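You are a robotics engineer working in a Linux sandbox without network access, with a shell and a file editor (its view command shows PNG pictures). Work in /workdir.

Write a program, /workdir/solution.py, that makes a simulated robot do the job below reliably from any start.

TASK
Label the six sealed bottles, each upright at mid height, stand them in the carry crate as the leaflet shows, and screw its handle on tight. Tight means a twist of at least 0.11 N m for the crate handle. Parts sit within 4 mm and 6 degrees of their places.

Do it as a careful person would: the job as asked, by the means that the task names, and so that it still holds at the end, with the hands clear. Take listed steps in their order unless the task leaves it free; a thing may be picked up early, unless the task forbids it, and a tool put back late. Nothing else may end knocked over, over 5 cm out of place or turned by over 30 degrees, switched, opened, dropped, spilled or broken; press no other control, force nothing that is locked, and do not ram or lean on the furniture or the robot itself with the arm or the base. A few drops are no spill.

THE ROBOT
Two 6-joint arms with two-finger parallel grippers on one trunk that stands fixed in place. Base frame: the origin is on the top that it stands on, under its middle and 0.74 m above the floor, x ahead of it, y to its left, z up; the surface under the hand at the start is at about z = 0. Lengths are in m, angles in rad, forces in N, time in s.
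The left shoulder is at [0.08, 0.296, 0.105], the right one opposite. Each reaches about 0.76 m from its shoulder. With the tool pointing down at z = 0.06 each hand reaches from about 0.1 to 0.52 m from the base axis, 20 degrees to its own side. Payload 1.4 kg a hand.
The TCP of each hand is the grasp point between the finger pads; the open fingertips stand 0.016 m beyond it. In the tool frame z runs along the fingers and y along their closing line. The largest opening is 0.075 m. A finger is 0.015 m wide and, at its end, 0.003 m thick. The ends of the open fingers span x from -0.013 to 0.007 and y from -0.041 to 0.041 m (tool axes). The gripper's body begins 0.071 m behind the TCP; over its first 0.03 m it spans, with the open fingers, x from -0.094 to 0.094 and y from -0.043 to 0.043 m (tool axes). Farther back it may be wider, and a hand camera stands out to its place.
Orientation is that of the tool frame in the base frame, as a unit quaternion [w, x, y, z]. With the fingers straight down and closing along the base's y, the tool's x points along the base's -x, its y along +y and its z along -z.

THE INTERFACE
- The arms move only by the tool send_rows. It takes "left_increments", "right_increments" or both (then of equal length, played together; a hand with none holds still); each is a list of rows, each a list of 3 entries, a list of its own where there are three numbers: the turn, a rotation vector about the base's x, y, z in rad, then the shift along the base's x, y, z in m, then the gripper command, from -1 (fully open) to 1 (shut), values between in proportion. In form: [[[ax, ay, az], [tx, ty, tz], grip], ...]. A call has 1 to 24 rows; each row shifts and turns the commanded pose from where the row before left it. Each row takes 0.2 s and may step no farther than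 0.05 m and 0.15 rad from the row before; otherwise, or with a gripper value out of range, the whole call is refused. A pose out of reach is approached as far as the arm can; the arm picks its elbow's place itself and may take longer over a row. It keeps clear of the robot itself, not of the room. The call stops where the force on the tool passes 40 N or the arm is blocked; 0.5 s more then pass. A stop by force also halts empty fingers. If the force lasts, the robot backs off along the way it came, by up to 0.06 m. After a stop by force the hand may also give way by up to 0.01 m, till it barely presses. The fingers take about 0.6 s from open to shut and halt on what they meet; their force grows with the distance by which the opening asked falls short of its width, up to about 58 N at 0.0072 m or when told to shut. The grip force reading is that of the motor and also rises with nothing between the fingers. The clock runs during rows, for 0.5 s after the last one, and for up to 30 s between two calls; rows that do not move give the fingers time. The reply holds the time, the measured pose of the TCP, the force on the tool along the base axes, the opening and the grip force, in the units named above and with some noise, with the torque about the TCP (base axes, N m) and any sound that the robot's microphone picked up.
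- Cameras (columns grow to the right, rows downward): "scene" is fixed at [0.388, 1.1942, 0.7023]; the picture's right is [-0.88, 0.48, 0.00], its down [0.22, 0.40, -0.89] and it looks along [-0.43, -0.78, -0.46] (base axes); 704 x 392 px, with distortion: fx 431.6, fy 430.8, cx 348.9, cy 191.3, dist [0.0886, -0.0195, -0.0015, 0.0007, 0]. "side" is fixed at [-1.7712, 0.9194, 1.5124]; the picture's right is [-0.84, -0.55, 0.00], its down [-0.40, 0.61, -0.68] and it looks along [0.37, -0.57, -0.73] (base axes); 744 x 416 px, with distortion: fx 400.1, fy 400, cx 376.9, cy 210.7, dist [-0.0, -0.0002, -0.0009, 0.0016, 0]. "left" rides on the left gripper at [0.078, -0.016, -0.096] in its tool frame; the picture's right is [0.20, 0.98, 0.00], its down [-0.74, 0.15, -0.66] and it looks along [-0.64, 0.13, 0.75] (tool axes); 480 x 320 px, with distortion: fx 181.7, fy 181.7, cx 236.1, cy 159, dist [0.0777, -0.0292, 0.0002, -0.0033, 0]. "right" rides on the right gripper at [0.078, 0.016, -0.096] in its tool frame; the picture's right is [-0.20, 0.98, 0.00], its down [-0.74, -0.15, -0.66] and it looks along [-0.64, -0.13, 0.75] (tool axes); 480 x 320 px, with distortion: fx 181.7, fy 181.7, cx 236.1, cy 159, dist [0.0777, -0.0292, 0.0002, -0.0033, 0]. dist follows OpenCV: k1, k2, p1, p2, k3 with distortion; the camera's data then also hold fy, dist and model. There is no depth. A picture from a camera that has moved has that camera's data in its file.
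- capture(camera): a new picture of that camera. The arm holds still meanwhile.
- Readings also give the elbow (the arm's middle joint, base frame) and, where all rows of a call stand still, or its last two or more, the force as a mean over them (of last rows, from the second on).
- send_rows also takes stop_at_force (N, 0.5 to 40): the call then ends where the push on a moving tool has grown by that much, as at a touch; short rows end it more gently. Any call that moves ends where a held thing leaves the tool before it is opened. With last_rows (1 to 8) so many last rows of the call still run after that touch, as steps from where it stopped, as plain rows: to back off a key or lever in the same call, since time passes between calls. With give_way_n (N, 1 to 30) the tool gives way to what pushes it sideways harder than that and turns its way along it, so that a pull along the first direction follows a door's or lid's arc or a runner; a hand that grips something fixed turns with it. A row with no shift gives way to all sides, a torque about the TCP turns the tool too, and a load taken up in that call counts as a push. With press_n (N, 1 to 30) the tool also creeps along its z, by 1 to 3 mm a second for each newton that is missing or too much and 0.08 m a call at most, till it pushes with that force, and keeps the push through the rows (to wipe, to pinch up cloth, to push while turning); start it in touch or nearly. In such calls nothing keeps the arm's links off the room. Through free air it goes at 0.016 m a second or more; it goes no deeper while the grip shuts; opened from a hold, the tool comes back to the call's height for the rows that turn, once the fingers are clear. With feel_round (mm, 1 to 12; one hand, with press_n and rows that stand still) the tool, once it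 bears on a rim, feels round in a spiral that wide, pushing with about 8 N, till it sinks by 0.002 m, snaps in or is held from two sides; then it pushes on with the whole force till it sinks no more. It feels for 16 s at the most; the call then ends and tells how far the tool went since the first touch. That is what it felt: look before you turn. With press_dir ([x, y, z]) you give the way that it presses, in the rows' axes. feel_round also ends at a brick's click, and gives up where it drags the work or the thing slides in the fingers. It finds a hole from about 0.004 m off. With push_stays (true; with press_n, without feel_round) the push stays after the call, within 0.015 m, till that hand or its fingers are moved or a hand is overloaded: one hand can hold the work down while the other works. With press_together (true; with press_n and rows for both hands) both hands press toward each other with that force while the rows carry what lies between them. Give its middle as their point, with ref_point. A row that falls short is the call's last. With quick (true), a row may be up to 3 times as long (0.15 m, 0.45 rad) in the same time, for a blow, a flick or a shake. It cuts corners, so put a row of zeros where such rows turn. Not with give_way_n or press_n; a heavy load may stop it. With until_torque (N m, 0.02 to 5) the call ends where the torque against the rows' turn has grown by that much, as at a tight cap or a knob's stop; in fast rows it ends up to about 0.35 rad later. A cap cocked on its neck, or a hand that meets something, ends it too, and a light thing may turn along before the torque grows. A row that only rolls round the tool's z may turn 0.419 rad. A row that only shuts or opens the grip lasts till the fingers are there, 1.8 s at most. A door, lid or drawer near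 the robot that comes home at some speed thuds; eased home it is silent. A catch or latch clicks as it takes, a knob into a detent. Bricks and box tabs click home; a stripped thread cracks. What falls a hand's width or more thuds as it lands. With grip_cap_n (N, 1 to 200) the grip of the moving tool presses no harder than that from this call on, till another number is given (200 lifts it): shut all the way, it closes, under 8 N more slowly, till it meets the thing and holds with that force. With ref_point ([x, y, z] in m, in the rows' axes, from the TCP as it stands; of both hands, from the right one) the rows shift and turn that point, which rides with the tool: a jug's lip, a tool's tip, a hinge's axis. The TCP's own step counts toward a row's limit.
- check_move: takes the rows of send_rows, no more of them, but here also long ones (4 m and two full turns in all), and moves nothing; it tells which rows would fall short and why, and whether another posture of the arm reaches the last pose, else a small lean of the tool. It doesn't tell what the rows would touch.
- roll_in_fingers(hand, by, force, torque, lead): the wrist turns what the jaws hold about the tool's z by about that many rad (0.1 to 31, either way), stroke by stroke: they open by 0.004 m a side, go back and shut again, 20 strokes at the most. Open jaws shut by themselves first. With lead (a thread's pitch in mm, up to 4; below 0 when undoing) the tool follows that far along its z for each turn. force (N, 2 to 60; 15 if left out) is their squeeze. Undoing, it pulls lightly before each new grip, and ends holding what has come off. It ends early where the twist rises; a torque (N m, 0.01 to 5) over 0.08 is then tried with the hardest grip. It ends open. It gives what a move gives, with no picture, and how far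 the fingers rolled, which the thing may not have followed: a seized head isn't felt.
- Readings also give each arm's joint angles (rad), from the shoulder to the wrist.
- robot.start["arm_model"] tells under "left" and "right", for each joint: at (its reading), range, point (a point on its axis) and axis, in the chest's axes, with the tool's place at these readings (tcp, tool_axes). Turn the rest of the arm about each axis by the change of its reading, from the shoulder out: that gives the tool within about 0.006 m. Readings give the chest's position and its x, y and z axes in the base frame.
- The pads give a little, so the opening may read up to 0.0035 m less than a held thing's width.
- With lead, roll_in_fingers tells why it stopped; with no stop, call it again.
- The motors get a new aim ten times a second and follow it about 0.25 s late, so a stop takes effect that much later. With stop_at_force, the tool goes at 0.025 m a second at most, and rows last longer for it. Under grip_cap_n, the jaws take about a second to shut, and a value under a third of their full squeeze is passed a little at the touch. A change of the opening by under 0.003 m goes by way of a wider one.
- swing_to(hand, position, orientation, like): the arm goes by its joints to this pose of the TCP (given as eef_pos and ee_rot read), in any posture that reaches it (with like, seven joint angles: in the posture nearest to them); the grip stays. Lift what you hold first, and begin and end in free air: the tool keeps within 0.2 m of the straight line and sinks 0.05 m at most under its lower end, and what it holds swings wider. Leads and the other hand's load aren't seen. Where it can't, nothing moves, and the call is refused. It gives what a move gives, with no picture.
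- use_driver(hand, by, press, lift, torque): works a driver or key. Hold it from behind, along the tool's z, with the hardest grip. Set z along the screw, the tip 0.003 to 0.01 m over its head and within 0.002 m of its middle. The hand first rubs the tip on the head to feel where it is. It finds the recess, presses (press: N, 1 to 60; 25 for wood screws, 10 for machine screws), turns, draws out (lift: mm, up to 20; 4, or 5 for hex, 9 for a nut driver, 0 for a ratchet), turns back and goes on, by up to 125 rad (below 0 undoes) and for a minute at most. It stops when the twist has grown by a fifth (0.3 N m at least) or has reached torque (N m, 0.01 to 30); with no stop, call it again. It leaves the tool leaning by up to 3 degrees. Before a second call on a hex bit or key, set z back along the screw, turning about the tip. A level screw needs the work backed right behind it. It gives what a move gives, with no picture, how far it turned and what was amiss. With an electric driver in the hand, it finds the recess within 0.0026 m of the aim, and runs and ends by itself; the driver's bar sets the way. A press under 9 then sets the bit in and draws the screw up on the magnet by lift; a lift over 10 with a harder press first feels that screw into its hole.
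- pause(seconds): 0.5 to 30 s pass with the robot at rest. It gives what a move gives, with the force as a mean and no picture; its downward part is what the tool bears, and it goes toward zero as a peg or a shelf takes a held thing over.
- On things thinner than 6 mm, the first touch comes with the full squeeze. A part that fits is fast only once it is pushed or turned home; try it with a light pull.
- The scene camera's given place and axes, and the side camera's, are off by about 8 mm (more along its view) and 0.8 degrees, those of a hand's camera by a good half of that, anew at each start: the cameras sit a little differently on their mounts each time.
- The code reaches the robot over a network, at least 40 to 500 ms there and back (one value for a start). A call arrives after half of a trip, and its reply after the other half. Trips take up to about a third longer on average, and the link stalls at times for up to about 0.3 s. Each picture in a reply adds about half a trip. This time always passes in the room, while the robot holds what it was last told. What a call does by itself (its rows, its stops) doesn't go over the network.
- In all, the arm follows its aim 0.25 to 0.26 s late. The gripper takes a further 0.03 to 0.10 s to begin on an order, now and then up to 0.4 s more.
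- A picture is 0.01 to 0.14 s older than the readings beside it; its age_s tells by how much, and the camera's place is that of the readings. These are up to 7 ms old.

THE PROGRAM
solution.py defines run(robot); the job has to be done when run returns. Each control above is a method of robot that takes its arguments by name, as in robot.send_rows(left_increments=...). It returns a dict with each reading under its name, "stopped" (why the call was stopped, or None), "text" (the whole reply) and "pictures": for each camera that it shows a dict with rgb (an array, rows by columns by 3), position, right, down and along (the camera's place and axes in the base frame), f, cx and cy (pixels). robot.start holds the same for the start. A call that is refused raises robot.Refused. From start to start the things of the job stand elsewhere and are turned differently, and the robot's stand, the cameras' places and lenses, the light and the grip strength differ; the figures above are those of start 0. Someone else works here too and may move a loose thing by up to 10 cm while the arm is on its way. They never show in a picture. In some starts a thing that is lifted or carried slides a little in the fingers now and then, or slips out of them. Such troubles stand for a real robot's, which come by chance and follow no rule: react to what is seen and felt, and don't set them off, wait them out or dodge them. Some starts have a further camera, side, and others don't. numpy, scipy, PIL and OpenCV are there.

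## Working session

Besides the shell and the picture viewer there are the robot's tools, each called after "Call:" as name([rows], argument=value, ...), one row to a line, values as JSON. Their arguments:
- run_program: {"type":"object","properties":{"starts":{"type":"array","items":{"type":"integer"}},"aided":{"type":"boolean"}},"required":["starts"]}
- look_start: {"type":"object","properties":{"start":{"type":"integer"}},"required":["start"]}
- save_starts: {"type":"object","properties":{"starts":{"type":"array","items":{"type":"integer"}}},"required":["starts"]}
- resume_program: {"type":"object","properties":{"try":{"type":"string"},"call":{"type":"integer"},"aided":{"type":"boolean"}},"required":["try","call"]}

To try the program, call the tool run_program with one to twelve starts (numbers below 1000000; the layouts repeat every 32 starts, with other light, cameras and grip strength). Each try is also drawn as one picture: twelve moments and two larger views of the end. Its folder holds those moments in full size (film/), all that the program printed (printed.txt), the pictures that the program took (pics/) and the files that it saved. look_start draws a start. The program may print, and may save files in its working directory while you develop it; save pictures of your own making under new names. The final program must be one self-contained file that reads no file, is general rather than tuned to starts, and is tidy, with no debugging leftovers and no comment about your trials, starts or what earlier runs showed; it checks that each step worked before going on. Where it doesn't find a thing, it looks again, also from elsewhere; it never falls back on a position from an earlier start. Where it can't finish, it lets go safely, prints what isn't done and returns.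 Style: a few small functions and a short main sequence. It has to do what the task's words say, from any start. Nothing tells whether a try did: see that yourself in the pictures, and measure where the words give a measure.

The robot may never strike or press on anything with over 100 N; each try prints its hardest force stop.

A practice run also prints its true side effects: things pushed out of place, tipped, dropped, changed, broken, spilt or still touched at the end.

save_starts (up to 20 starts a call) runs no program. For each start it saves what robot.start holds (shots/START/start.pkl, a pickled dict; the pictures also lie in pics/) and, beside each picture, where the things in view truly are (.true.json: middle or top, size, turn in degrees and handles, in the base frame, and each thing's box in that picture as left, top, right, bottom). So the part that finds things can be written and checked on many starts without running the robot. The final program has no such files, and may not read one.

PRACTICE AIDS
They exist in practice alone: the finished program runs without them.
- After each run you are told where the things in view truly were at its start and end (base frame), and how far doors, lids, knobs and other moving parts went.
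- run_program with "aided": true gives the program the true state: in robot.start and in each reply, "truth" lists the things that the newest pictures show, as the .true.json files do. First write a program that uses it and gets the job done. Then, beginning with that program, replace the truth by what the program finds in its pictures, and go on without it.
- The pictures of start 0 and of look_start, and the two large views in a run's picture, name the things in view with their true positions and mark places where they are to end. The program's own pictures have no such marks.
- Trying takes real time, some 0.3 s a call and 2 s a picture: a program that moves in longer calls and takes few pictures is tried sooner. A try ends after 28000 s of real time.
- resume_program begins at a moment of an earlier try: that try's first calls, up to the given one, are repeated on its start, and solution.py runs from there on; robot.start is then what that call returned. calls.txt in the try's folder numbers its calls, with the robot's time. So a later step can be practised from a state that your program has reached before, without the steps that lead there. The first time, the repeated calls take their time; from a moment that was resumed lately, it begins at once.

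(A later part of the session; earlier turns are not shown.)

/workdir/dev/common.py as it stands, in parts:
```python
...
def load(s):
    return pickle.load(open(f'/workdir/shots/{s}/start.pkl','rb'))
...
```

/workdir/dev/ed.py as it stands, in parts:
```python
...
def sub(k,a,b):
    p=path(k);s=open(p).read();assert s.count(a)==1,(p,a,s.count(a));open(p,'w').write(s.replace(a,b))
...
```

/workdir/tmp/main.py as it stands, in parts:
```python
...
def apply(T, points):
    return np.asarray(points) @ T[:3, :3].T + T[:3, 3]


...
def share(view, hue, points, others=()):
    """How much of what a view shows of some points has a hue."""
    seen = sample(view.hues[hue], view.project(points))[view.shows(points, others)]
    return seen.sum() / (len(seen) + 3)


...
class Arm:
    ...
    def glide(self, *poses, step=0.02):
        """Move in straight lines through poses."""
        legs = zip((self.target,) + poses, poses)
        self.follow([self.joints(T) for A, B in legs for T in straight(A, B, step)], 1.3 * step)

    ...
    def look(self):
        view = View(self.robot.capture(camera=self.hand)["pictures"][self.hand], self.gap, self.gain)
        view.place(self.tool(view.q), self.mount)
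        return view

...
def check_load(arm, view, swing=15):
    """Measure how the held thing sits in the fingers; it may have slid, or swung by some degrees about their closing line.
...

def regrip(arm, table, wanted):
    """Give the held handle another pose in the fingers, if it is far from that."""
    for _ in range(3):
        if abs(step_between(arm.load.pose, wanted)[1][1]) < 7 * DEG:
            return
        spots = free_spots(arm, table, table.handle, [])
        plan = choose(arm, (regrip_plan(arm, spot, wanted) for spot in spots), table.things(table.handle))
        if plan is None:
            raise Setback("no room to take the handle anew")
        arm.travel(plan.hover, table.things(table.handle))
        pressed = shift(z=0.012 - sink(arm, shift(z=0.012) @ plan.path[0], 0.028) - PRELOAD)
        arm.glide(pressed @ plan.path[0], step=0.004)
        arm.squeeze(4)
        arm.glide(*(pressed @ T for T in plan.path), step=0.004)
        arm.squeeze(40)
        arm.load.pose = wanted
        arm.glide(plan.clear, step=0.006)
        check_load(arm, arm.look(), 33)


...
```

```bash
cd /workdir; cat src/g_bottles.py src/h_labels.py
```

```text
# ----------------------------------------------------------------- bottles

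WIDE, BODY_GAP, LOOSE, CAP_GAP = 0.066, 0.0485, 0.046, 0.032
FIRM, LIGHT = 60, 10
HANG = 11 * DEG
LEVEL_PITCHES = np.array([5, -5, 15, -12, 25]) * DEG
ASIDE = np.array([0, 20, -20, 40, -40, 60, -60, 80, -80, 100, -100]) * DEG


def as_load(thing, grip, pose=None):
    """A thing as the tool will hold it: its pose in tool axes."""
    return Plan(thing=thing, shape=thing.shape, pose=inv(grip) @ (thing.pose if pose is None else pose))


def pick_plan(arm, bottle, grip, pitch=None):
    """The way to a standing bottle's cap and up with it; backward, it sets a bottle down."""
    ready, lifted, load = arm.eased(grip @ shift(z=-0.045)), arm.eased(shift(z=0.02) @ grip), as_load(bottle, grip)
    return Plan(act=pick_up, bottle=bottle, ready=ready, grip=grip, lifted=lifted, load=load, pitch=pitch,
                legs=[([ready, grip], WIDE, None), ([lifted], CAP_GAP, load)])


def pick_plans(arm, bottle, pitches, turns=ASIDE):
    cap = bottle.point(z=CAP_HEIGHT)
    return (pick_plan(arm, bottle, tool_pose(cap, bearing(cap) + aside, pitch * DEG), pitch)
            for pitch in pitches for aside in turns)


def go_to(arm, table, pose, gap=None, *without):
    """Travel to a pose and take a picture there. The fingers take their opening on the way."""
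    if gap is not None:
        arm.jaws, arm.gap = 1 - 2 * gap / OPEN, max(gap, arm.gap)
    arm.travel(pose, table.things(*without))
    return arm.look()


def pick_up(arm, table, plan):
    bottle = plan.bottle
    view = go_to(arm, table, plan.ready, WIDE)
    move = locate(arm, view, bottle, table.things(bottle))
    arm.settle(move @ plan.grip)
    arm.take(plan.load, CAP_GAP, FIRM, [arm.eased(move @ plan.lifted)])


def raise_plan(arm, bottle, way, first, last):
    """Lift a lying bottle by its cap, so that it swings down between the fingers.

    The hand faces the way the cap points (1) or against it (-1); its pitch goes from first to last.
    In the second case it grips higher, or the bottle's shoulder would catch on the fingertips.
    """
    yaw, height = heading(bottle.pose[:3, 2]), CAP_HEIGHT + 0.003 * (way < 0)
    cap, facing_yaw = bottle.point(z=height), yaw if way > 0 else yaw + np.pi
    grip = tool_pose(cap + [0, 0, 0.001], facing_yaw, first)
    arc = (apply(shift(*bottle.place) @ turn(2, yaw) @ turn(1, angle * DEG), [0, 0, height]) for angle in (78, 66, 54, 42, 38, 38))
    path = [arm.eased(tool_pose(point + [0, 0, up], facing_yaw, pitch))
            for point, up, pitch in zip(arc, (0.005,) * 4 + (0.02, 0.04), np.linspace(first, last, 6))]
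    hanging = about(cap, turn(2, yaw) @ turn(1, HANG - np.pi / 2) @ turn(2, -yaw)) @ bottle.pose
    load = as_load(bottle, tool_pose(cap, facing_yaw, last), hanging)
    ready = arm.eased(shift(z=0.055) @ grip)
    return Plan(act=raise_up, bottle=bottle, ready=ready, grip=grip, path=path, load=load,
                legs=[([ready, grip], LOOSE + 0.008, None), (path, CAP_GAP, None), (path[-1:], CAP_GAP, load)])


def raise_plans(arm, bottle, ways=SIGNS):
    pitches = {1: [(10, 5), (10, 10), (0, 5), (20, 15), (0, -2), (25, 25), (-10, -5)], -1: [(22, 26), (32, 32), (15, 20)]}
    return (raise_plan(arm, bottle, way, first * DEG, last * DEG) for way in ways for first, last in pitches[way])


def raise_up(arm, table, plan):
    bottle = plan.bottle
    view = go_to(arm, table, plan.ready, LOOSE + 0.008)
    move = locate(arm, view, bottle, table.things(bottle, table.cradle))
    arm.settle(move @ plan.grip)
    arm.take(plan.load, CAP_GAP, LIGHT, [arm.eased(level_part(move, bottle.middle) @ T) for T in plan.path], 0.01)
    arm.squeeze(FIRM)
    check_load(arm, arm.look(), 33)


def lying_in(cradle):
    return Thing(BOTTLE, cradle.pose @ shift(-0.063, 0, 0.043) @ turn(1, np.pi / 2))


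def body_grip(bottle, way, pitch, height=0.062):
    return tool_pose(bottle.point(z=height) + [0, 0, 0.002], heading(way * bottle.pose[:3, 2]), pitch)


def carry_plan(arm, bottle, goal, way, pitch):
    """Take a lying bottle round its body and lay it down level, where the goal lies."""
    grip, place = body_grip(bottle, way, pitch), body_grip(goal, way, pitch, 0.066)
    ready, hover, load = arm.eased(shift(z=0.06) @ grip), arm.eased(shift(z=0.05) @ place), as_load(bottle, grip)
    return Plan(act=carry_level, bottle=bottle, goal=goal, ready=ready, grip=grip, hover=hover, place=place, load=load,
                legs=[([ready, grip], OPEN, None), ([ready, hover], BODY_GAP, load), ([place], 0.064, None)])


def carry_level(arm, table, plan):
    bottle, move = plan.bottle, np.eye(4)
    view = go_to(arm, table, plan.ready, OPEN)
    seen = locate(arm, view, bottle, table.things(bottle))
    arm.settle(seen @ plan.grip)
    arm.take(plan.load, BODY_GAP, 35, [seen @ shift(z=0.012) @ plan.grip, seen @ plan.ready])
    view = go_to(arm, table, plan.hover, None, bottle)
    if table.cradled(plan.goal):
        move = locate(arm, view, table.cradle, table.things(bottle, table.cradle))
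    arm.settle(move @ shift(z=0.012) @ plan.place, 0.002)
    arm.glide(move @ shift(z=-0.005) @ plan.place, step=0.004)
    bottle.pose, bottle.spin_known = level_part(move, plan.goal.middle) @ plan.goal.pose, False
    arm.open(0.064)
    arm.glide(move @ plan.hover, step=0.012)


def turning_plans(arm, table, bottle, avoid):
    """Ways to lay a lying bottle on a free spot, turned so that it can be raised from there."""
    spots, others = free_spots(arm, table, bottle, avoid)[:40], table.things(bottle)
    for way, pitch in product(SIGNS, LEVEL_PITCHES):
        if room_for(arm, carry_plan(arm, bottle, bottle, way, pitch).legs, others) > 0.001:
            for spot, aside in product(spots, (0, 45, -45, 90, -90)):
                goal = Thing(BOTTLE, lying_at(spot, bearing(spot) + aside * DEG))
                if min(table.bare_round(goal.point(z=z)) for z in (0.02, 0.14)) > 0.04:
                    plan = carry_plan(arm, bottle, goal, way, pitch)
                    plan.legs += [([plan.place], BODY_GAP, plan.load)] + next(raise_plans(arm, goal)).legs
                    yield plan


def free_spots(arm, table, bottle, avoid):
    """Places where a bottle can stand, the roomy ones out of the hand's way first."""
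    spots = np.array([polar(angle, radius, 0) for radius in np.arange(0.18, 0.47, 0.02)
                      for angle in np.arange(-80 * DEG, 110 * DEG, 0.02 / radius)])
    room = np.min([np.minimum(t.distance(spots + [0, 0, 0.005]), t.distance(spots + [0, 0, 0.03]))
                   for t in table.things(bottle) + [TRUNK, PEDESTAL]], 0) - 0.025
    way = np.ones(len(spots))
    for poses, gap, load in avoid:
        for ball in all_balls(arm, poses, gap, load):
            if ball[2] - ball[3] < 0.17:
                way = np.minimum(way, np.linalg.norm(spots[:, :2] - ball[:2], axis=1) - ball[3] - 0.025)
    radius = np.linalg.norm(spots[:, :2] - BASE, axis=1)
    cost = (3 * np.maximum(0.04 - room, 0) + 3 * np.maximum(0.04 - way, 0) + np.maximum(abs(radius - 0.25) - 0.04, 0)
            + np.maximum(0.17 - np.linalg.norm(spots - table.crate.place, axis=1), 0) + 0.1 * np.minimum(room, 0.1))
    fits = (room > 0.018) & (way > 0.012) & (table.bare_round(spots) > 0.055)
    return spots[fits][np.argsort(cost[fits])]


def all_balls(arm, poses, gap, load):
    """The balls (x, y, z, radius) that cover arm and hand at some poses."""
    frames = arm.frames([arm.joints(T) for T in poses])
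    return np.vstack([np.c_[apply(T, balls[:, :3]), balls[:, 3]]
                      for balls, link in zip(ARM_BALLS + [hand_balls(gap, load)], frames) for T in link])


def stand_plans(arm, table, bottle, avoid):
    """Ways to stand the held bottle on the table, turned so that it can be taken straight to the crate."""
    upright = inv(arm.load.pose)
    spots = free_spots(arm, table, bottle, avoid)
    for patient in (True, False):
        for spot in spots[:60] if patient else spots:
            def plan_for(aside):
                stood = Thing(BOTTLE, on_table(*spot[:2], bearing(spot) + aside - facing(upright)), bottle.colour)
                if bottle.spin_known:
                    regrip = wrap(grip_yaw(table, stood) - bearing(spot))
                    return max(abs(aside), abs(regrip)), stood, regrip
                return abs(aside - (ASIDE.max() if bottle.labelled else 0)), stood, 0.0

            for _, stood, regrip in sorted(map(plan_for, ASIDE), key=lambda p: p[0])[:3 if patient else None]:
                plan = pick_plan(arm, stood, stood.pose @ upright)
                if patient:
                    plan.legs += next(pick_plans(arm, stood, [CRATE_PITCH], [np.clip(regrip, -1.6, 1.6)])).legs
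                yield plan


def stand_down(arm, table, bottle, avoid=()):
    """Stand the held bottle on a free spot, out of the way of the legs to avoid."""
    others = table.things(bottle)
    plan = choose(arm, stand_plans(arm, table, bottle, avoid), others)
    if plan is None:
        raise Setback("no room to stand a bottle")
    check_load(arm, go_to(arm, table, plan.lifted, None, bottle))
    grip = arm.eased(plan.bottle.pose @ inv(arm.load.pose), plan.bottle.place, 8 * DEG)
    arm.settle(arm.eased(shift(z=0.008) @ grip), 0.003)
    arm.glide(shift(z=-0.005) @ grip, step=0.004)
    bottle.pose = plan.bottle.pose
    arm.open(WIDE)
    arm.glide(plan.ready, step=0.012)
    view = arm.look()
    move = locate(arm, view, bottle, others)
    if bottle.labelled:
        find_label([view], bottle, others, move @ inv(level_part(move, plan.bottle.middle)))
        if not bottle.spin_known:
            raise Setback("a label is out of sight")


def set_down_if_slid(arm, table, view):
    """Measure the held bottle. If too little of its cap is left between the fingers, stand it down and tell so."""
    check_load(arm, view)
    slid = inv(arm.load.pose)[2, 3] > CAP_HEIGHT + 0.009
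    if slid:
        stand_down(arm, table, arm.load.thing)
    return slid


def fetch_plans(arm, table, bottle, ways=SIGNS):
    """All ways to take a bottle from where it is."""
    if bottle.upright:
        yield from pick_plans(arm, bottle, (20, 30, 40, 48, 55))
        return
    if not any(map(table.cradled, table.bottles)):
        yield from (carry_plan(arm, bottle, lying_in(table.cradle), *grip) for grip in product(SIGNS, LEVEL_PITCHES))
    yield from raise_plans(arm, bottle, ways)


def move_bottle(arm, table, bottles, avoid=()):
    """Put one of some bottles somewhere else. Tells whether one could be got at."""
    for bottle in bottles:
        others = table.things(bottle)
        plan = choose(arm, fetch_plans(arm, table, bottle, [1]), others, 0.001)
        if not (plan or bottle.upright):
            plan = choose(arm, turning_plans(arm, table, bottle, avoid), others) or choose(arm, raise_plans(arm, bottle), others, 0.001)
        if plan:
            plan.act(arm, table, plan)
            if arm.load:
                stand_down(arm, table, bottle, avoid)
            return True
    return False


def clear_round(arm, table, bottle, avoid=()):
    """Move a bottle that is in the way of the hand that comes for another one. Tells whether it did."""
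    loose = [b for b in table.loose() if b is not bottle]
    plan = choose(arm, fetch_plans(arm, table, bottle), table.things(bottle, *loose), -0.008)
    in_way = [b for b in loose if room_for(arm, plan.legs, [b]) < AMPLE] if plan else []
    return bool(in_way) and move_bottle(arm, table, in_way, plan.legs + list(avoid))


def plan_with_room(arm, table, plans, without, avoid=()):
    """Choose a plan. If loose bottles are in the way of all good ones, move one aside instead and give None."""
    loose = [b for b in table.loose() if b not in without]
    fixed, plans = table.things(*without, *loose), list(plans)
    best = choose(arm, plans, fixed, -0.008)
    if best is None:
        raise Setback("a place is out of reach")
    plan = choose(arm, (p for p in plans if room_for(arm, p.legs, loose) > 0.008), fixed, best.room - 0.004)
    in_way = [b for b in loose if room_for(arm, best.legs, [b]) < AMPLE]
    return plan or (None if move_bottle(arm, table, in_way, best.legs + list(avoid)) else best)
# ------------------------------------------------------------------ labels

LABEL_GAP = 0.0368


def lay_plan(arm, cradle, load, lean, sway, last):
    """Rest the held bottle's bottom on the cradle's end stop, then let its cap turn in the fingers as it sinks."""
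    pivot, yaw = cradle.point(-0.063, 0, 0.035), heading(cradle.pose[:3, 0])
    first, cap = np.arctan2(-load.pose[0, 2], -load.pose[2, 2]) - lean, apply(load.pose, [0, 0, CAP_HEIGHT])

    def pose(t):
        bottom = cradle.pose @ shift(-0.063, 0, 0.031) @ turn(1, lean + t * (np.pi / 2 - lean)) @ shift(0.003 * t - 0.011)
        T = tool_pose(apply(bottom, [0, 0, CAP_HEIGHT]), yaw, first + t * (last - first)) @ shift(*-cap)
        return arm.eased(T, pivot, sway)

    touch, *path = map(pose, np.arange(7) / 6)
    hover, clear = arm.eased(shift(z=0.022) @ touch, most=14 * DEG), shift(z=0.06) @ path[-1]
    return Plan(angles=(lean, sway, last), hover=hover, touch=touch, path=path, clear=clear,
                legs=[([hover, touch], CAP_GAP, load), (path, CAP_GAP, None), ([path[-1], clear], LOOSE, None)])


def lay_plans(arm, cradle, load):
    return (lay_plan(arm, cradle, load, lean * DEG, sway * DEG, last * DEG)
            for sway, lean, last in product((0, 8, 16, 24), (28, 35, 21, 42), (10, 20, 0)))


def lay_in_cradle(arm, table, bottle, plan):
    view = go_to(arm, table, plan.hover, None, bottle)
    if set_down_if_slid(arm, table, view):
        return
    plan = lay_plan(arm, table.cradle, arm.load, *plan.angles)
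    move = locate(arm, view, table.cradle, table.things(bottle, table.cradle))
    arm.settle(arm.eased(move @ shift(z=0.014) @ plan.touch), 0.002)
    arm.glide(move @ plan.touch, step=0.004)
    arm.squeeze(12)
    arm.glide(*(move @ T for T in plan.path), step=0.008)
    bottle.pose = lying_in(table.cradle).pose
    arm.open(LOOSE)
    arm.glide(move @ plan.clear)


def label_grip(crown, pitch):
    """The tool's pose for the label whose crown is at a pose; the fingertips hold its two edges."""
    return crown @ tool_pose([0, 0, -0.008], np.pi / 2, pitch) @ shift(z=-0.009)


def label_plan(arm, table, bottle, slot, pitch):
    """From a place on the rack to the middle of the bottle in the cradle, with the label's top toward the cap."""
    grip = label_grip(table.rack.pose @ slot, pitch)
    crown = on_table(*bottle.point(z=LABEL_HEIGHT)[:2], heading(bottle.pose[:3, 2]) - np.pi / 2) @ shift(z=0.0682)
    drop, press = shift(z=0.0105) @ label_grip(crown, pitch), shift(z=0.0135) @ label_grip(crown, min(pitch, 5 * DEG))
    near, ready = arm.eased(shift(z=0.02) @ grip), arm.eased(shift(z=0.045) @ grip)
    hover, over = shift(z=0.035) @ drop, shift(z=0.035) @ press
    look = shift(*0.075 * bottle.pose[:3, 2]) @ over
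    return Plan(slot=slot, ready=ready, near=near, grip=grip, look=look, drop=drop, over=over, press=press,
                legs=[([ready, near, grip], 0.049, None), ([look, hover, drop], LOOSE, None), ([over, press], 0.015, None)])


def label_plans(arm, table, bottle):
    slots = sorted(table.slots, key=lambda slot: reach(apply(table.rack.pose, slot[:3, 3])))
    return (label_plan(arm, table, bottle, slot, pitch * DEG) for slot in slots for pitch in (5, -3, 13, 21, -10, 29, 37))


def take_label(arm, table, plan):
    view = go_to(arm, table, plan.ready, 0.049)
    parts = [(LABEL, plan.slot), (RACK, np.eye(4))] + [(LABEL, slot) for slot in table.slots if slot is not plan.slot]
    label = Thing(LABEL, table.rack.pose @ plan.slot)
    move = locate(arm, view, table.rack, table.things(table.rack), parts)
    arm.settle(move @ plan.near)
    arm.creep(move @ plan.grip)
    arm.take(as_load(label, plan.grip), LABEL_GAP, 5, [move @ plan.near, move @ plan.ready])
    table.slots = [slot for slot in table.slots if slot is not plan.slot]


def stick_label(arm, table, bottle, plan):
    """Set the label on the bottle, press it down with the fingertips and check where it sits."""
    others = table.things(bottle, table.cradle)
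    view = go_to(arm, table, plan.look)
    slip = check_load(arm, view)
    move = locate(arm, view, bottle, others)
    drop = move @ plan.drop @ slip
    arm.settle(shift(z=0.012) @ drop, 0.0008)
    arm.creep(drop)
    arm.open(0.045)
    bottle.labelled = True
    arm.glide(move @ plan.over, step=0.01)
    arm.open(0.015)
    arm.settle(move @ shift(z=0.012) @ plan.press, 0.002)
    arm.glide(move @ shift(z=-0.016) @ plan.press, step=0.004)
    arm.glide(move @ plan.over, step=0.01)
    arm.open(WIDE)
    view, before = arm.look(), bottle.middle
    move = locate(arm, view, bottle, others)
    height = find_label([view], bottle, others, move @ inv(level_part(move, before)))
    if height is None:
        raise Setback("the label is not on the bottle")
    print(f"label stuck {1000 * height:.0f} mm above the bottom")


def laying_grips(arm, cradle):
    """The pitches of a cap grip from which a bottle can be laid in the cradle, each with some ways to do so."""
    loads = {pitch: as_load(Thing(BOTTLE, np.eye(4)), tool_pose([0, 0, CAP_HEIGHT], 0, pitch * DEG))
             for pitch in (30, 37, 44, 23)}
    lays = {pitch: list(islice((p for p in lay_plans(arm, cradle, load) if room_for(arm, p.legs, []) > 0), 12))
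            for pitch, load in loads.items()}
    return {pitch: plans for pitch, plans in lays.items() if plans}


def bench_legs(arm, table, grips):
    """What the hand sweeps over the cradle and the rack while it labels a bottle."""
    lying, bare = lying_in(table.cradle), table.things(table.cradle, table.rack, *table.bottles)
    plans = [choose(arm, plans, bare, -1) for plans in (sum(grips.values(), []), raise_plans(arm, lying))]
    plans += [choose(arm, (p for p in label_plans(arm, table, lying) if p.slot is slot), bare) for slot in table.slots]
    return [leg for plan in plans if plan for leg in plan.legs]


def cradle_next(arm, table, bare, grips, bench):
    """Lay one of the bare bottles in the cradle; those that lie, or stand in the way, go first."""
    bare = sorted(bare, key=lambda b: (b.upright, min(room_for(arm, bench, [b]), AMPLE), reach(b.middle)))
    for bottle in bare:
        if not bottle.upright and (move_bottle(arm, table, [bottle], bench) or clear_round(arm, table, bottle, bench)):
            return
        pick = bottle.upright and choose(arm, pick_plans(arm, bottle, grips), table.things(bottle))
        if pick:
            lay = plan_with_room(arm, table, grips[pick.pitch], [bottle, table.cradle], bench)
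            if lay:
                pick_up(arm, table, pick)
                lay_in_cradle(arm, table, bottle, lay)
            return
    if not move_bottle(arm, table, bare, bench) and not any(clear_round(arm, table, b, bench) for b in bare):
        raise Setback("no bare bottle can be got at")


def labelling_step(arm, table):
    """Do the next piece of the labelling. Tells whether there was one."""
    bottle = next((b for b in table.bottles if table.cradled(b)), None)
    bare = [b for b in table.bottles if not b.labelled]
    if bottle is None and not bare:
        return False
    if bottle is None or table.bench is None:
        grips = laying_grips(arm, table.cradle)
        table.bench = bench_legs(arm, table, grips)
    bench = table.bench if bare else []
    if bottle is None:
        cradle_next(arm, table, bare, grips, bench)
    elif bottle.labelled:
        plan = plan_with_room(arm, table, raise_plans(arm, bottle), [bottle, table.cradle], bench)
        if plan:
            raise_up(arm, table, plan)
            stand_down(arm, table, bottle, bench)
    else:
        plan = plan_with_room(arm, table, label_plans(arm, table, bottle), [bottle, table.cradle, table.rack], bench)
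        if plan:
            take_label(arm, table, plan)
            stick_label(arm, table, bottle, plan)
    return True
```

```bash
cd /workdir; cat src/d_search.py; cat dev/harness.py dev/rs.sh dev/build.py
```

```text
# ------------------------------------------------------------------ search

HUES = ("white", "dark", "wood", "red", "amber", "green", "table")
CELL = 0.004
GRID = np.array([-0.2, -0.4]) + CELL * np.stack(np.meshgrid(np.arange(240), np.arange(340)), -1)
ABOVE = np.array([0, 1e-6, 5.0])
HALF_TURN, FULL_TURN = np.arange(0, 180, 5) * DEG, np.arange(0, 360, 6) * DEG


def hue_maps(image):
    """Per pixel, how much it has of each of the HUES."""
    h, s, v = np.moveaxis(cv2.cvtColor(image, cv2.COLOR_RGB2HSV), -1, 0)
    table = (abs(h - 208) < 20) & (s > 0.14) & (v > 75)
    maps = [(s < 0.13) & (v > 115),
            np.clip((150 - v) / 85, 0, 1) * (s < 0.35) * ~table,
            (abs(h - 29) < 11) & (abs(s - 0.4) < 0.2) & (v > 70),
            (abs(h - 184) > 166) & (s > 0.42) & (v > 70),
            (0.6 * (abs(h - 46) < 22) * np.clip((s - 0.1) / 0.15, 0, 1) + 0.4 * (abs(h - 48) < 15) * (s > 0.42)) * (v > 55),
            (abs(h - 120) < 35) * np.clip((s - 0.12) / 0.16, 0, 1) * (v > 35),
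            table]
    return {name: m.astype(np.float32) for name, m in zip(HUES, maps)}


def share(view, hue, points, others=()):
    """How much of what a view shows of some points has a hue."""
    seen = sample(view.hues[hue], view.project(points))[view.shows(points, others)]
    return seen.sum() / (len(seen) + 3)


class Overhead:
    """What the views agree on in level planes, as maps seen from above."""

    def __init__(self, views):
        self.views, self.levels = views, {}

    def level(self, z):
        """Mean over the views of each hue, and of the edges as doubled angles."""
        if z not in self.levels:
            total, count = 0, 0.7
            points = np.dstack([GRID + CELL / 2, np.full(GRID.shape[:2], z)])[::2, ::2]
            for view in self.views:
                at = cv2.resize(view.project(points).astype(np.float32), None, fx=2, fy=2)
                flat, clear, *colours = (cv2.remap(image, at, None, cv2.INTER_LINEAR)
                                         for image in (view.smooth, view.clear, *view.hues.values()))
                edge = ((cv2.Sobel(flat, -1, 1, 0) + 1j * cv2.Sobel(flat, -1, 0, 1)) ** 2).mean(2)
                edge /= abs(edge) + 4000
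                total, count = total + (clear > 0.9) * np.array(colours + [edge.real, edge.imag]), count + (clear > 0.9)
            self.levels[z] = dict(zip(HUES + ("cos", "sin"), (total / count).astype(np.float32)))
        return self.levels[z]

    def spread(self, layer, z, points, weights=1.0):
        """Map of the weighted mean of a layer over points that are placed at each cell."""
        cells = (points[:, :2] / CELL).round().astype(int)
        half = abs(cells).max() + 1
        kernel = np.zeros((2 * half + 1,) * 2, np.float32)
        np.add.at(kernel, (cells[:, 1] + half, cells[:, 0] + half), weights / len(points))
        return cv2.filter2D(self.level(z)[layer], -1, kernel, borderType=cv2.BORDER_CONSTANT)

    def hue(self, name, z, x=(0, 0), y=(0, 0), yaw=0.0):
        """Map of how much of a rectangle has a hue."""
        return np.clip(self.spread(name, z, apply(turn(2, yaw), patch(x, y))), 0, 1)

    def filled(self, name, z, *rectangle):
        """The same, but the bare table showing there counts heavily against it."""
        return self.hue(name, z, *rectangle) * (1 - self.hue("table", z, *rectangle)) ** 3

    def outline(self, edges, z, yaw):
        """Map of how well a model's level edges near the height z fit."""
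        edges = carried(turn(2, yaw), edges[(abs(edges[:, 2] - z) < 0.0075) & (abs(edges[:, 5]) < 0.7)])
        doubled = -unit(edges[:, 3:5]).dot([1, 1j]) ** 2
        return np.maximum(self.spread("cos", z, edges, doubled.real) + self.spread("sin", z, edges, doubled.imag), 0)


def peaks(top, score_at, yaws, count, near=None, far=0.67):
    """The best poses of a score map over all yaws: on the table, and no two close together."""
    maps = np.array([score_at(yaw) for yaw in yaws])
    best, found = maps.max(0) * np.minimum(top.hue("table", 0.006, (-100, 100), (-100, 100)), 0.15), []
    best *= np.linalg.norm(GRID - BASE, axis=2) < far
    if near is not None:
        best *= np.linalg.norm(GRID - near[:2], axis=2) < 0.16
    for _ in range(count):
        i, j = np.unravel_index(best.argmax(), best.shape)
        found.append(on_table(*GRID[i, j], yaws[maps[:, i, j].argmax()]))
        best[np.linalg.norm(GRID - GRID[i, j], axis=2) < 0.035] = -1
    return found


def crate_guesses(top, near=None):
    edges = CRATE.edges(ABOVE)
    return peaks(top, lambda yaw: top.outline(edges, 0.045, yaw) * (0.2 + top.hue("white", 0.03, (-80, 80), (-60, 60), yaw)),
                 HALF_TURN, 2, near)


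def rack_guesses(top, near=None):
    edges = RACK.edges(ABOVE)
    edges = edges[(abs(edges[:, 0]) > 0.055) | (abs(edges[:, 1]) > 0.085)]
    return peaks(top, lambda yaw: top.outline(edges, 0.006, yaw)
                 * (0.05 + top.hue("dark", 0.006, (-56, 56), (-84, 84), yaw))
                 * (1 - 0.6 * top.hue("table", 0.006, (-56, 56), (-84, 84), yaw))
                 * (1 - top.hue("white", 0.045, (-4, 4), (-72, 72), yaw)) ** 2
                 * np.prod([0.1 + top.hue("white", 0.045, x, (-72, 72), yaw) for x in ((-45, -21), (21, 45))], 0),
                 HALF_TURN, 3, near)


def cradle_guesses(top, near=None):
    edges = CRADLE.edges(ABOVE)
    return peaks(top, lambda yaw: (top.outline(edges, 0.006, yaw) + top.outline(edges, 0.03, yaw))
                 * top.hue("wood", 0.006, (-70, 70), (-32, 32), yaw), FULL_TURN, 2, near)


def handle_guesses(top, near=None):
    shaft = top.hue("red", 0.06) * top.hue("red", 0.09) * (0.2 + top.hue("wood", 0.03, (-8, 8), (-8, 8)))
    return peaks(top, lambda yaw: shaft * top.hue("red", 0.152, (-26, 26), (-4, 4), yaw), HALF_TURN, 2, near)


def standing_guesses(top, colour):
    body = sum(top.filled(colour, z, (-8, 8), (-8, 8)) for z in (0.03, 0.06, 0.09)) / 3
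    return peaks(top, lambda _: body * (0.1 + top.filled("dark", 0.148, (-8, 8), (-8, 8))), [0.0], 12)


def lying_at(spot, yaw):
    """The pose of a bottle that lies with its middle over a spot and its cap toward yaw."""
    return on_table(*spot[:2], yaw) @ shift(-0.0785, 0, 0.026) @ turn(1, np.pi / 2)


def lying_guesses(top, colour):
    found = peaks(top, lambda yaw: top.filled(colour, 0.03, (-68, 28), (-16, 16), yaw)
                  * top.filled("dark", 0.03, (60, 76), (-8, 8), yaw), FULL_TURN[::2], 4, far=0.55)
    return [lying_at(pose[:3, 3], heading(pose[:3, 0])) for pose in found]


def unhidden(view, things):
    """Mask of the pixels that show neither the gripper nor one of the bottles."""
    mask = view.clear.copy()
    for bottle in things:
        for rings in ([ring(0.026, 0), ring(0.026, 0.12), ring(0.016, 0.135)], [ring(0.018, 0.135), ring(0.018, 0.158)]):
            points = apply(view.back @ bottle.pose, np.vstack(rings)[:, :3])
            if points[:, 2].min() > 0.01:
                cv2.fillConvexPoly(mask, cv2.convexHull(view.pixels(points).round().astype(np.int32)), 0)
    return mask


def bottle_evidence(views, masks, colour, poses):
    """For each pose, how well a bottle there accounts for the colours in the masks, from -1 to 1.

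    A cap's top may shine, so its side that faces the camera is looked at as well.
    """
    body = MM * np.array([[[0, y, z] for z in range(15, 106, 15) for y in (-17, 0, 17)]])
    cap = MM * np.array([[[x, y, z] for y in (-11, 0, 11)] for x, z in ((12, 145), (0, 150))])
    total, count, up = np.zeros((2, len(poses))), np.full((2, len(poses)), 0.7), poses[:, :3, 2]
    for view, mask in zip(views, masks):
        aside = np.cross(up, unit(view.eye - poses[:, :3, 3] - 0.06 * up))
        axes = np.stack([np.cross(unit(aside), up), unit(aside), up], 1)
        for k, (points, hue, weight) in enumerate([(body, colour, (aside ** 2).sum(1)), (cap, "dark", 1.0)]):
            at = view.project(poses[:, None, None, :3, 3] + points @ axes[:, None])
            free = sample(mask, at).min(1)
            fit = (1.5 * sample(view.hues[hue], at) - 0.5 - 1.5 * sample(view.hues["table"], at)).max(1)
            total[k] += weight * (free * fit).mean(1)
            count[k] += weight * free.mean(1)
    return (total / count).min(0) * 0.3 + [0.4, 0.3] @ (total / count)


def best_nearby(views, masks, bottle):
    """The bottle moved to where the colours speak for it most, and how much they do."""
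    lying = not bottle.upright
    moves = (np.array(list(np.ndindex(5, 5, 3 if lying else 1))) - [2, 2, lying]) * [0.004, 0.004, 0.08]
    poses = np.array([about(bottle.middle, on_table(*m)) @ bottle.pose for m in moves])
    scores = bottle_evidence(views, masks, bottle.colour, poses) - 0.1 * lying
    return scores.max(), Thing(BOTTLE, poses[scores.argmax()], bottle.colour)


def find_bottles(top, known):
    """Bottles besides the known ones, up to three of a colour, standing or lying; each explains its pixels away."""
    found = list(known)
    options = [Thing(BOTTLE, pose, colour) for colour in ("amber", "green")
               for pose in standing_guesses(top, colour) + lying_guesses(top, colour)]
    while True:
        masks = [unhidden(view, found) for view in top.views]
        options = [b for b in options if sum(f.colour == b.colour for f in found) < 3
                   and all(f.distance(apply(b.pose, np.outer(np.arange(0.02, 0.15, 0.01), [0, 0, 1]))).min() > 0.01 for f in found)]
        rated = sorted((best_nearby(top.views, masks, b) for b in options), key=lambda pair: -pair[0])
        if not rated or rated[0][0] < 0.15:
            return found[len(known):]
        found.append(rated[0][1])
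        options = [b for score, b in rated if score > -0.4]
"""dev harness: logs skills against the truth, saves the state before each skill for resume_program"""
import sys,io,os,pickle,traceback,time,functools
import build,rec
M=build.load()
from main import *
np.set_printoptions(precision=1,suppress=True,linewidth=170)
SH=dict(BOTTLE=BOTTLE,LABEL=LABEL,RACK=RACK,CRADLE=CRADLE,CRATE=CRATE,HANDLE=HANDLE,STAND=STAND,**{f'S{k}':s for k,s in enumerate(SLOTS)})
NAME={BOTTLE:'sealed bottle',CRADLE:'bottle cradle',CRATE:'carry crate',HANDLE:'crate handle',RACK:'sticky label',LABEL:'sticky label',STAND:'handle stand'}
class P(pickle.Pickler):
    def persistent_id(s,o):
        if isinstance(o,rec.Rec): return 'robot'
        return next((k for k,v in SH.items() if v is o),None)
def dumps(o): f=io.BytesIO();P(f).dump(o);return f.getvalue()
def loads(b,robot=None):
    u=pickle.Unpickler(io.BytesIO(b));u.persistent_load=lambda k:robot if k=='robot' else SH[k];return u.load()
G=Plan(max_calls=1150,max_setbacks=4,setbacks=0,robot=None,base=0,states={},f=None,notes=[])
def n(): return G.base+len(G.robot.log)-1
def log(*a): print(*a,file=G.f,flush=True)
def nearest(name,p):
    T=[t for t in G.robot.truth or [] if t['name']==name]
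    return min(T,key=lambda t:np.linalg.norm(t['centre']-p)) if T else None
def err(thing):
    p=thing.middle
    t=nearest(NAME[thing.shape],p)
    if t is None or thing.shape is RACK: return ''
    return 'err %s z %.1f tilt %s yaw %.1f/%s'%(1000*(p-t['centre'])[:2],1000*t['centre'][2],t.get('tilt'),heading(thing.pose[:3,0])/DEG,t['yaw'])
def hook(name,after=None,before=None,obj=M):
    f=getattr(obj,name)
    @functools.wraps(f)
    def g(*a,**k):
        if G.robot is None: return f(*a,**k)
        if before: before(*a,**k)
        r=f(*a,**k)
        if after: after(r,*a,**k)
        return r
    setattr(obj,name,g)
def mark(name):
    def b(arm,table,*a,**k):
        G.arm,G.table=arm,table
        if name.endswith('_step'): G.states[n()]=dumps((arm,table))
        else: log(f'[{n()} t{G.robot.last["clock"]:.0f}] {name}',*(['r %.2f az %.0f'%(reach(x.middle),bearing(x.middle)/DEG) for x in a if isinstance(x,Thing)]))
    hook(name,before=b)
for nm in 'regrip survey labelling_step crating_step handle_step pick_up raise_up carry_level stand_down lay_in_cradle take_label stick_label put_in_crate take_handle mount_handle tighten let_go put_back'.split():
    if hasattr(M,nm): mark(nm)
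def a_fit(r,views,thing,others,parts=None,*a,**k):
    move,hits=r[:2]
    moved=Thing(thing.shape,move@thing.pose)
    log(f'   {n()} fit {NAME[thing.shape].split()[-1]} views {len(views)} move',1000*(moved.middle-thing.middle),'rot',step_between(np.eye(4),move)[1]/DEG,'hits %.2f'%hits,err(moved))
    G.notes.append((n(),'fit',dumps((thing.shape,thing.pose,move,parts,[(o.shape,o.pose) for o in others],views[0].tool,views[0].pose))))
hook('fit_thing',a_fit)
hook('share',lambda r,views,hue,*a,**k: log('      share',hue,'%.2f'%r) if sys._getframe(2).f_code.co_name=='locate' else None)
def a_label(r,views,bottle,*a,**k):
    t=nearest('sticky label',bottle.point(.025,0,.075));b=nearest('sealed bottle',bottle.middle)
    s=''
    if t and b:
        d=np.array(t['centre'])-b['centre'];s='true height %.1f spin err %.1f'%(78.5+1000*d@bottle.pose[:3,2],np.arctan2(d@bottle.pose[:3,1],d@bottle.pose[:3,0])/DEG)+' radial %.1f'%(1000*np.hypot(d@bottle.pose[:3,1],d@bottle.pose[:3,0]))
    log(f'   {n()} label',r and round(1000*r,1),s)
hook('find_label',a_label)
hook('take',lambda r,arm,*a,**k:log(f'   {n()} gap %.1f > %.1f'%(1000*arm.load.width,1000*arm.gap)),obj=Arm)
hook('lower_in',lambda r,arm,path:log(f'   {n()} lower_in',r))
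hook('sink',lambda r,arm,h,d:log(f'   {n()} sink {d} {r:.4f}'))
hook('turn_bar',lambda r,arm,*a:log(f'   {n()} turn_bar',r,arm.grip_force,G.robot.last['left_moment']))
hook('settle',lambda r,arm,T,*a,**k:log(f'   {n()} settle',1000*step_between(T,arm.pose)[0],step_between(T,arm.pose)[1]/DEG,'pitch %.0f'%(np.arccos(-T[2,2])/DEG)),obj=Arm)
hook('play',lambda r,arm,*a,**k:r and log(f'   {n()} STOP',r,''),obj=Arm)
def b_load(arm,*a,**k): G.l0=arm.load.pose
hook('check_load',lambda r,arm,*a,**k:log(f'   {n()} load',1000*step_between(G.l0,arm.load.pose)[0],step_between(G.l0,arm.load.pose)[1]/DEG,err(Thing(arm.load.shape,arm.pose@arm.load.pose))),b_load)
hook('calibrate',lambda r,*a:log('   offsets',r[0]/DEG,'mount',1000*(r[1]-MOUNT)[:3,3]))
class Enough(Exception): pass
def b_play(*a,**k):
    if n()>G.max_calls: raise Enough('calls')
hook('play',None,b_play,obj=Arm)
def b_letgo(*a):
    G.setbacks+=1
    if G.setbacks>=G.max_setbacks: raise Enough('setbacks')
hook('let_go',None,b_letgo)
def mode_b():
    sv=M.survey
    def survey(arm,table,*a):
        sv(arm,table,*a)
        for b in table.bottles: b.labelled=b.spin_known=True
        table.slots=list(SLOTS)
    M.survey=survey
    def fl(views,bottle,*a,**k): bottle.spin_known=True;return .075
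    M.find_label=fl
def strip_test():
    tb=M.turn_bar
    def turn_bar(arm,entry,angle):
        r=tb(arm,entry,angle)
        if r and G.table.stalls==1:
            T=arm.target
            for k in range(1,16):
                arm.play([arm.joints(T@turn(2,.03*k))]*2);L=G.robot.last;h=[t for t in L['truth'] if t['name'] in('crate handle','carry crate')]
                log('   strip %d lag %.3f'%(k,arm.aim[5]-arm.q[5]),L['left_moment'],arm.grip_force,arm.gap,[t['yaw'] for t in h],[l for l in L['text'].split('\n') if 'crack' in l])
        return r
    M.turn_bar=turn_bar
def main(robot,body=None,resume=None):
    import re
    st=re.search(r'_start(\d+)',os.getcwd());G.start=st=int(st.group(1)) if st else 0
    if 100000<=st<300000: mode_b()
    if 200000<=st<400000: strip_test()
    if 500000<=st<600000: mode_h()
    if 600000<=st<700000: body=drops
    G.robot=robot=rec.Rec(robot);G.f=open('log.txt','w');log(os.getcwd())
    M.print=lambda *a:(log(f'   {n()} PRINT',*a),str(a[0]).startswith(('setback','not done','done')) and print(n(),*a))
    try:
        if resume:
            import glob
            d=glob.glob(f'/workdir/runs/{resume[0]}*')[0];G.base=resume[1]
            G.arm,G.table=loads(pickle.load(open(d+'/states.pkl','rb'))[0][resume[1]],robot)
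            body(robot,G.arm,G.table)
        else: (body or M.run)(robot)
        print('ran to the end at call',n(),'t',robot.last['clock'])
    except Exception as e:
        tb=traceback.extract_tb(e.__traceback__);print(repr(e),'call',n(),'>'.join(f'{f.name}:{f.lineno}' for f in tb[1:] if f.name!='g'))
        try: robot.capture(camera='left');robot.capture(camera='scene')
        except Exception: pass
    finally:
        robot.save();pickle.dump((G.states,G.notes,G.base),open('states.pkl','wb'));G.f.close()
def steps(robot,arm,table):
    while M.labelling_step(arm,table) or M.crating_step(arm,table) or M.handle_step(arm,table): pass
def mode_h():
    M.labelling_step=M.crating_step=lambda *a:False
    M.tighten=lambda *a:1/0
    G.max_calls,G.max_setbacks=170,1
def loose_labels(arm):
    return [t for t in G.robot.last.get('truth') or G.robot.truth if t['name']=='sticky label' and t['centre'][2]<.03]
def drops(robot):
    park_right_arm(robot);arm,table=Arm(robot,'left'),Table();arm.rise(.24);M.survey(arm,table,0)
    lying=lying_in(table.cradle);placed=[]
    for h,pitch,roll in((.035,0,0),(.15,15,0),(.1,62,90),(.16,75,90)):
        plan=choose(arm,label_plans(arm,table,lying),table.things(table.rack,table.cradle))
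        if not plan: break
        M.take_label(arm,table,plan)
        for s in free_spots(arm,table,None,[]):
            T=tool_pose(s+[0,0,h],bearing(s),pitch*DEG,roll*DEG)
            if all(np.linalg.norm(s-p)>.09 for p in placed) and room_for(arm,[([T],.05,None)],table.things())>.015: break
        else:
            s=next(s for s in free_spots(arm,table,None,[]) if all(np.linalg.norm(s-p)>.07 for p in placed));T=arm.eased(tool_pose(s+[0,0,.2],bearing(s),45*DEG,90*DEG))
        arm.travel(T,table.things());arm.open(.06);placed.append(s);robot.pause(seconds=2)
        arm.travel(arm.eased(tool_pose(s+[0,0,.2],bearing(s),0)),table.things());arm.look()
        log('DROP',n(),1000*s,h,pitch,[(t['centre'],t['tilt'],t['yaw']) for t in G.robot.truth if t['name']=='sticky label' and np.linalg.norm((t['centre']-s)[:2])<.08])
    arm.open(OPEN);seen={}
    lk=arm.look
    def look():
        v=lk();seen.update({tuple(np.round(t['centre'],2)):t for t in G.robot.truth if t['name']=='sticky label' and t['centre'][2]<.03});return v
    arm.look=look;M.survey(arm,table,6);del arm.look
    for t in list(seen.values()):
        c=np.array(t['centre'])*[1,1,0];up=t['tilt']>90;log('LABEL',t)
        opts=[(y,p0,p1) for p0,p1 in(((-35,72),(-28,75),(45,-62),(-20,80)) if up else((5,5),(15,15),(25,25))) for y in(t['yaw'],t['yaw']+180)]
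        for y,p0,p1 in opts:
            g=tool_pose(c+[0,0,.004],y*DEG,p0*DEG)@shift(z=-.012);ready=shift(z=.05)@g
            rel=[tool_pose(c+[0,0,.085],y*DEG,p*DEG) for p in np.linspace(p0,p1,8)]+[tool_pose(c+[0,0,.062 if up else .03],y*DEG,p1*DEG)]
            if room_for(arm,[([ready,g]+rel,.058,None)],table.things())>.003: break
        else: log('  no plan');continue
        try:
            M.go_to(arm,table,ready,.058);arm.settle(shift(z=.014)@g);d=M.sink(arm,shift(z=.014)@g,.022);arm.settle(shift(z=.014)@g);arm.creep(shift(z=.0165-d)@g)
            arm.look();arm.squeeze(5);arm.play([arm.aim]*3);log('  pinch',y,p0,p1,arm.gap,arm.grip_force)
            arm.glide(ready,step=.005);arm.look();near=lambda:[(t['centre'],t['tilt'],t['yaw']) for t in G.robot.truth if t['name']=='sticky label' and np.linalg.norm((t['centre']-c)[:2])<.07]
            log('  lifted',n(),arm.gap,near());arm.glide(*rel);arm.look();log('  turned',n(),arm.gap,near());arm.open(.06);robot.pause(seconds=1.5)
            arm.glide(*rel[::-1],ready);arm.look();log('  released',n(),near())
        except Setback as e: log('  setback',e);arm.open(.06);back_off(arm)
    arm.travel(fk(HIGHWAY),table.things())
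#!/bin/bash
# rs.sh [try call [body]]
if [ -z "$1" ]; then A=""; else A=",harness.${3:-steps},('$1',$2)"; fi
printf "import sys; sys.path.insert(0,'/workdir/dev')\nimport harness\ndef run(robot): harness.main(robot$A)\n" > /workdir/solution.py
cd /workdir/dev; python -c "import harness"
import glob,sys
def source(): return '\n\n'.join(open(f).read().rstrip('\n')+'\n' for f in sorted(glob.glob('/workdir/src/[a-z]_*.py')))
def load():
    import types
    s=source();
    if __import__('os').getcwd().endswith('dev'): open('/workdir/tmp/main.py','w').write(s)
    m=types.ModuleType('main');exec(compile(s,'/workdir/tmp/main.py','exec'),m.__dict__);sys.modules['main']=m;return m
```

```bash
cd /workdir/dev; cat ed.py; cat > /tmp/e1.py <<'E'
from ed import *
sub('j','''def regrip(arm, table, wanted):''','''def foot_in_view(arm, view):
    """Whether the held handle's shaft ends where it is thought to."""
    beyond = apply(view.tool @ arm.load.pose, [[0, 0, z * MM] for z in range(-14, -4)])
    return share(view, "red", beyond) < 0.25


def regrip(arm, table, wanted):''')
sub('j','''        arm.load.pose = wanted
        arm.glide(plan.clear, step=0.006)
        check_load(arm, arm.look(), 33)
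''','''        before, arm.load.pose = arm.load.pose, wanted
        arm.glide(plan.clear, step=0.006)
        view = arm.look()
        check_load(arm, view, 33)
        if not foot_in_view(arm, view):
            arm.load.pose = before
''')
E
PYTHONPATH=. python /tmp/e1.py; cd /workdir; bash dev/rs.sh; cat solution.py
```

```text
import glob
def path(k): return glob.glob(f'/workdir/src/{k}_*.py')[0]
def sub(k,a,b):
    p=path(k);s=open(p).read();assert s.count(a)==1,(p,a,s.count(a));open(p,'w').write(s.replace(a,b))
def cut(k,a,b,new):
    p=path(k);s=open(p).read();i=s.index(a);j=s.index(b,i+1) if b else len(s);open(p,'w').write(s[:i]+new+s[j:])
import sys; sys.path.insert(0,'/workdir/dev')
import harness
def run(robot): harness.main(robot)
```

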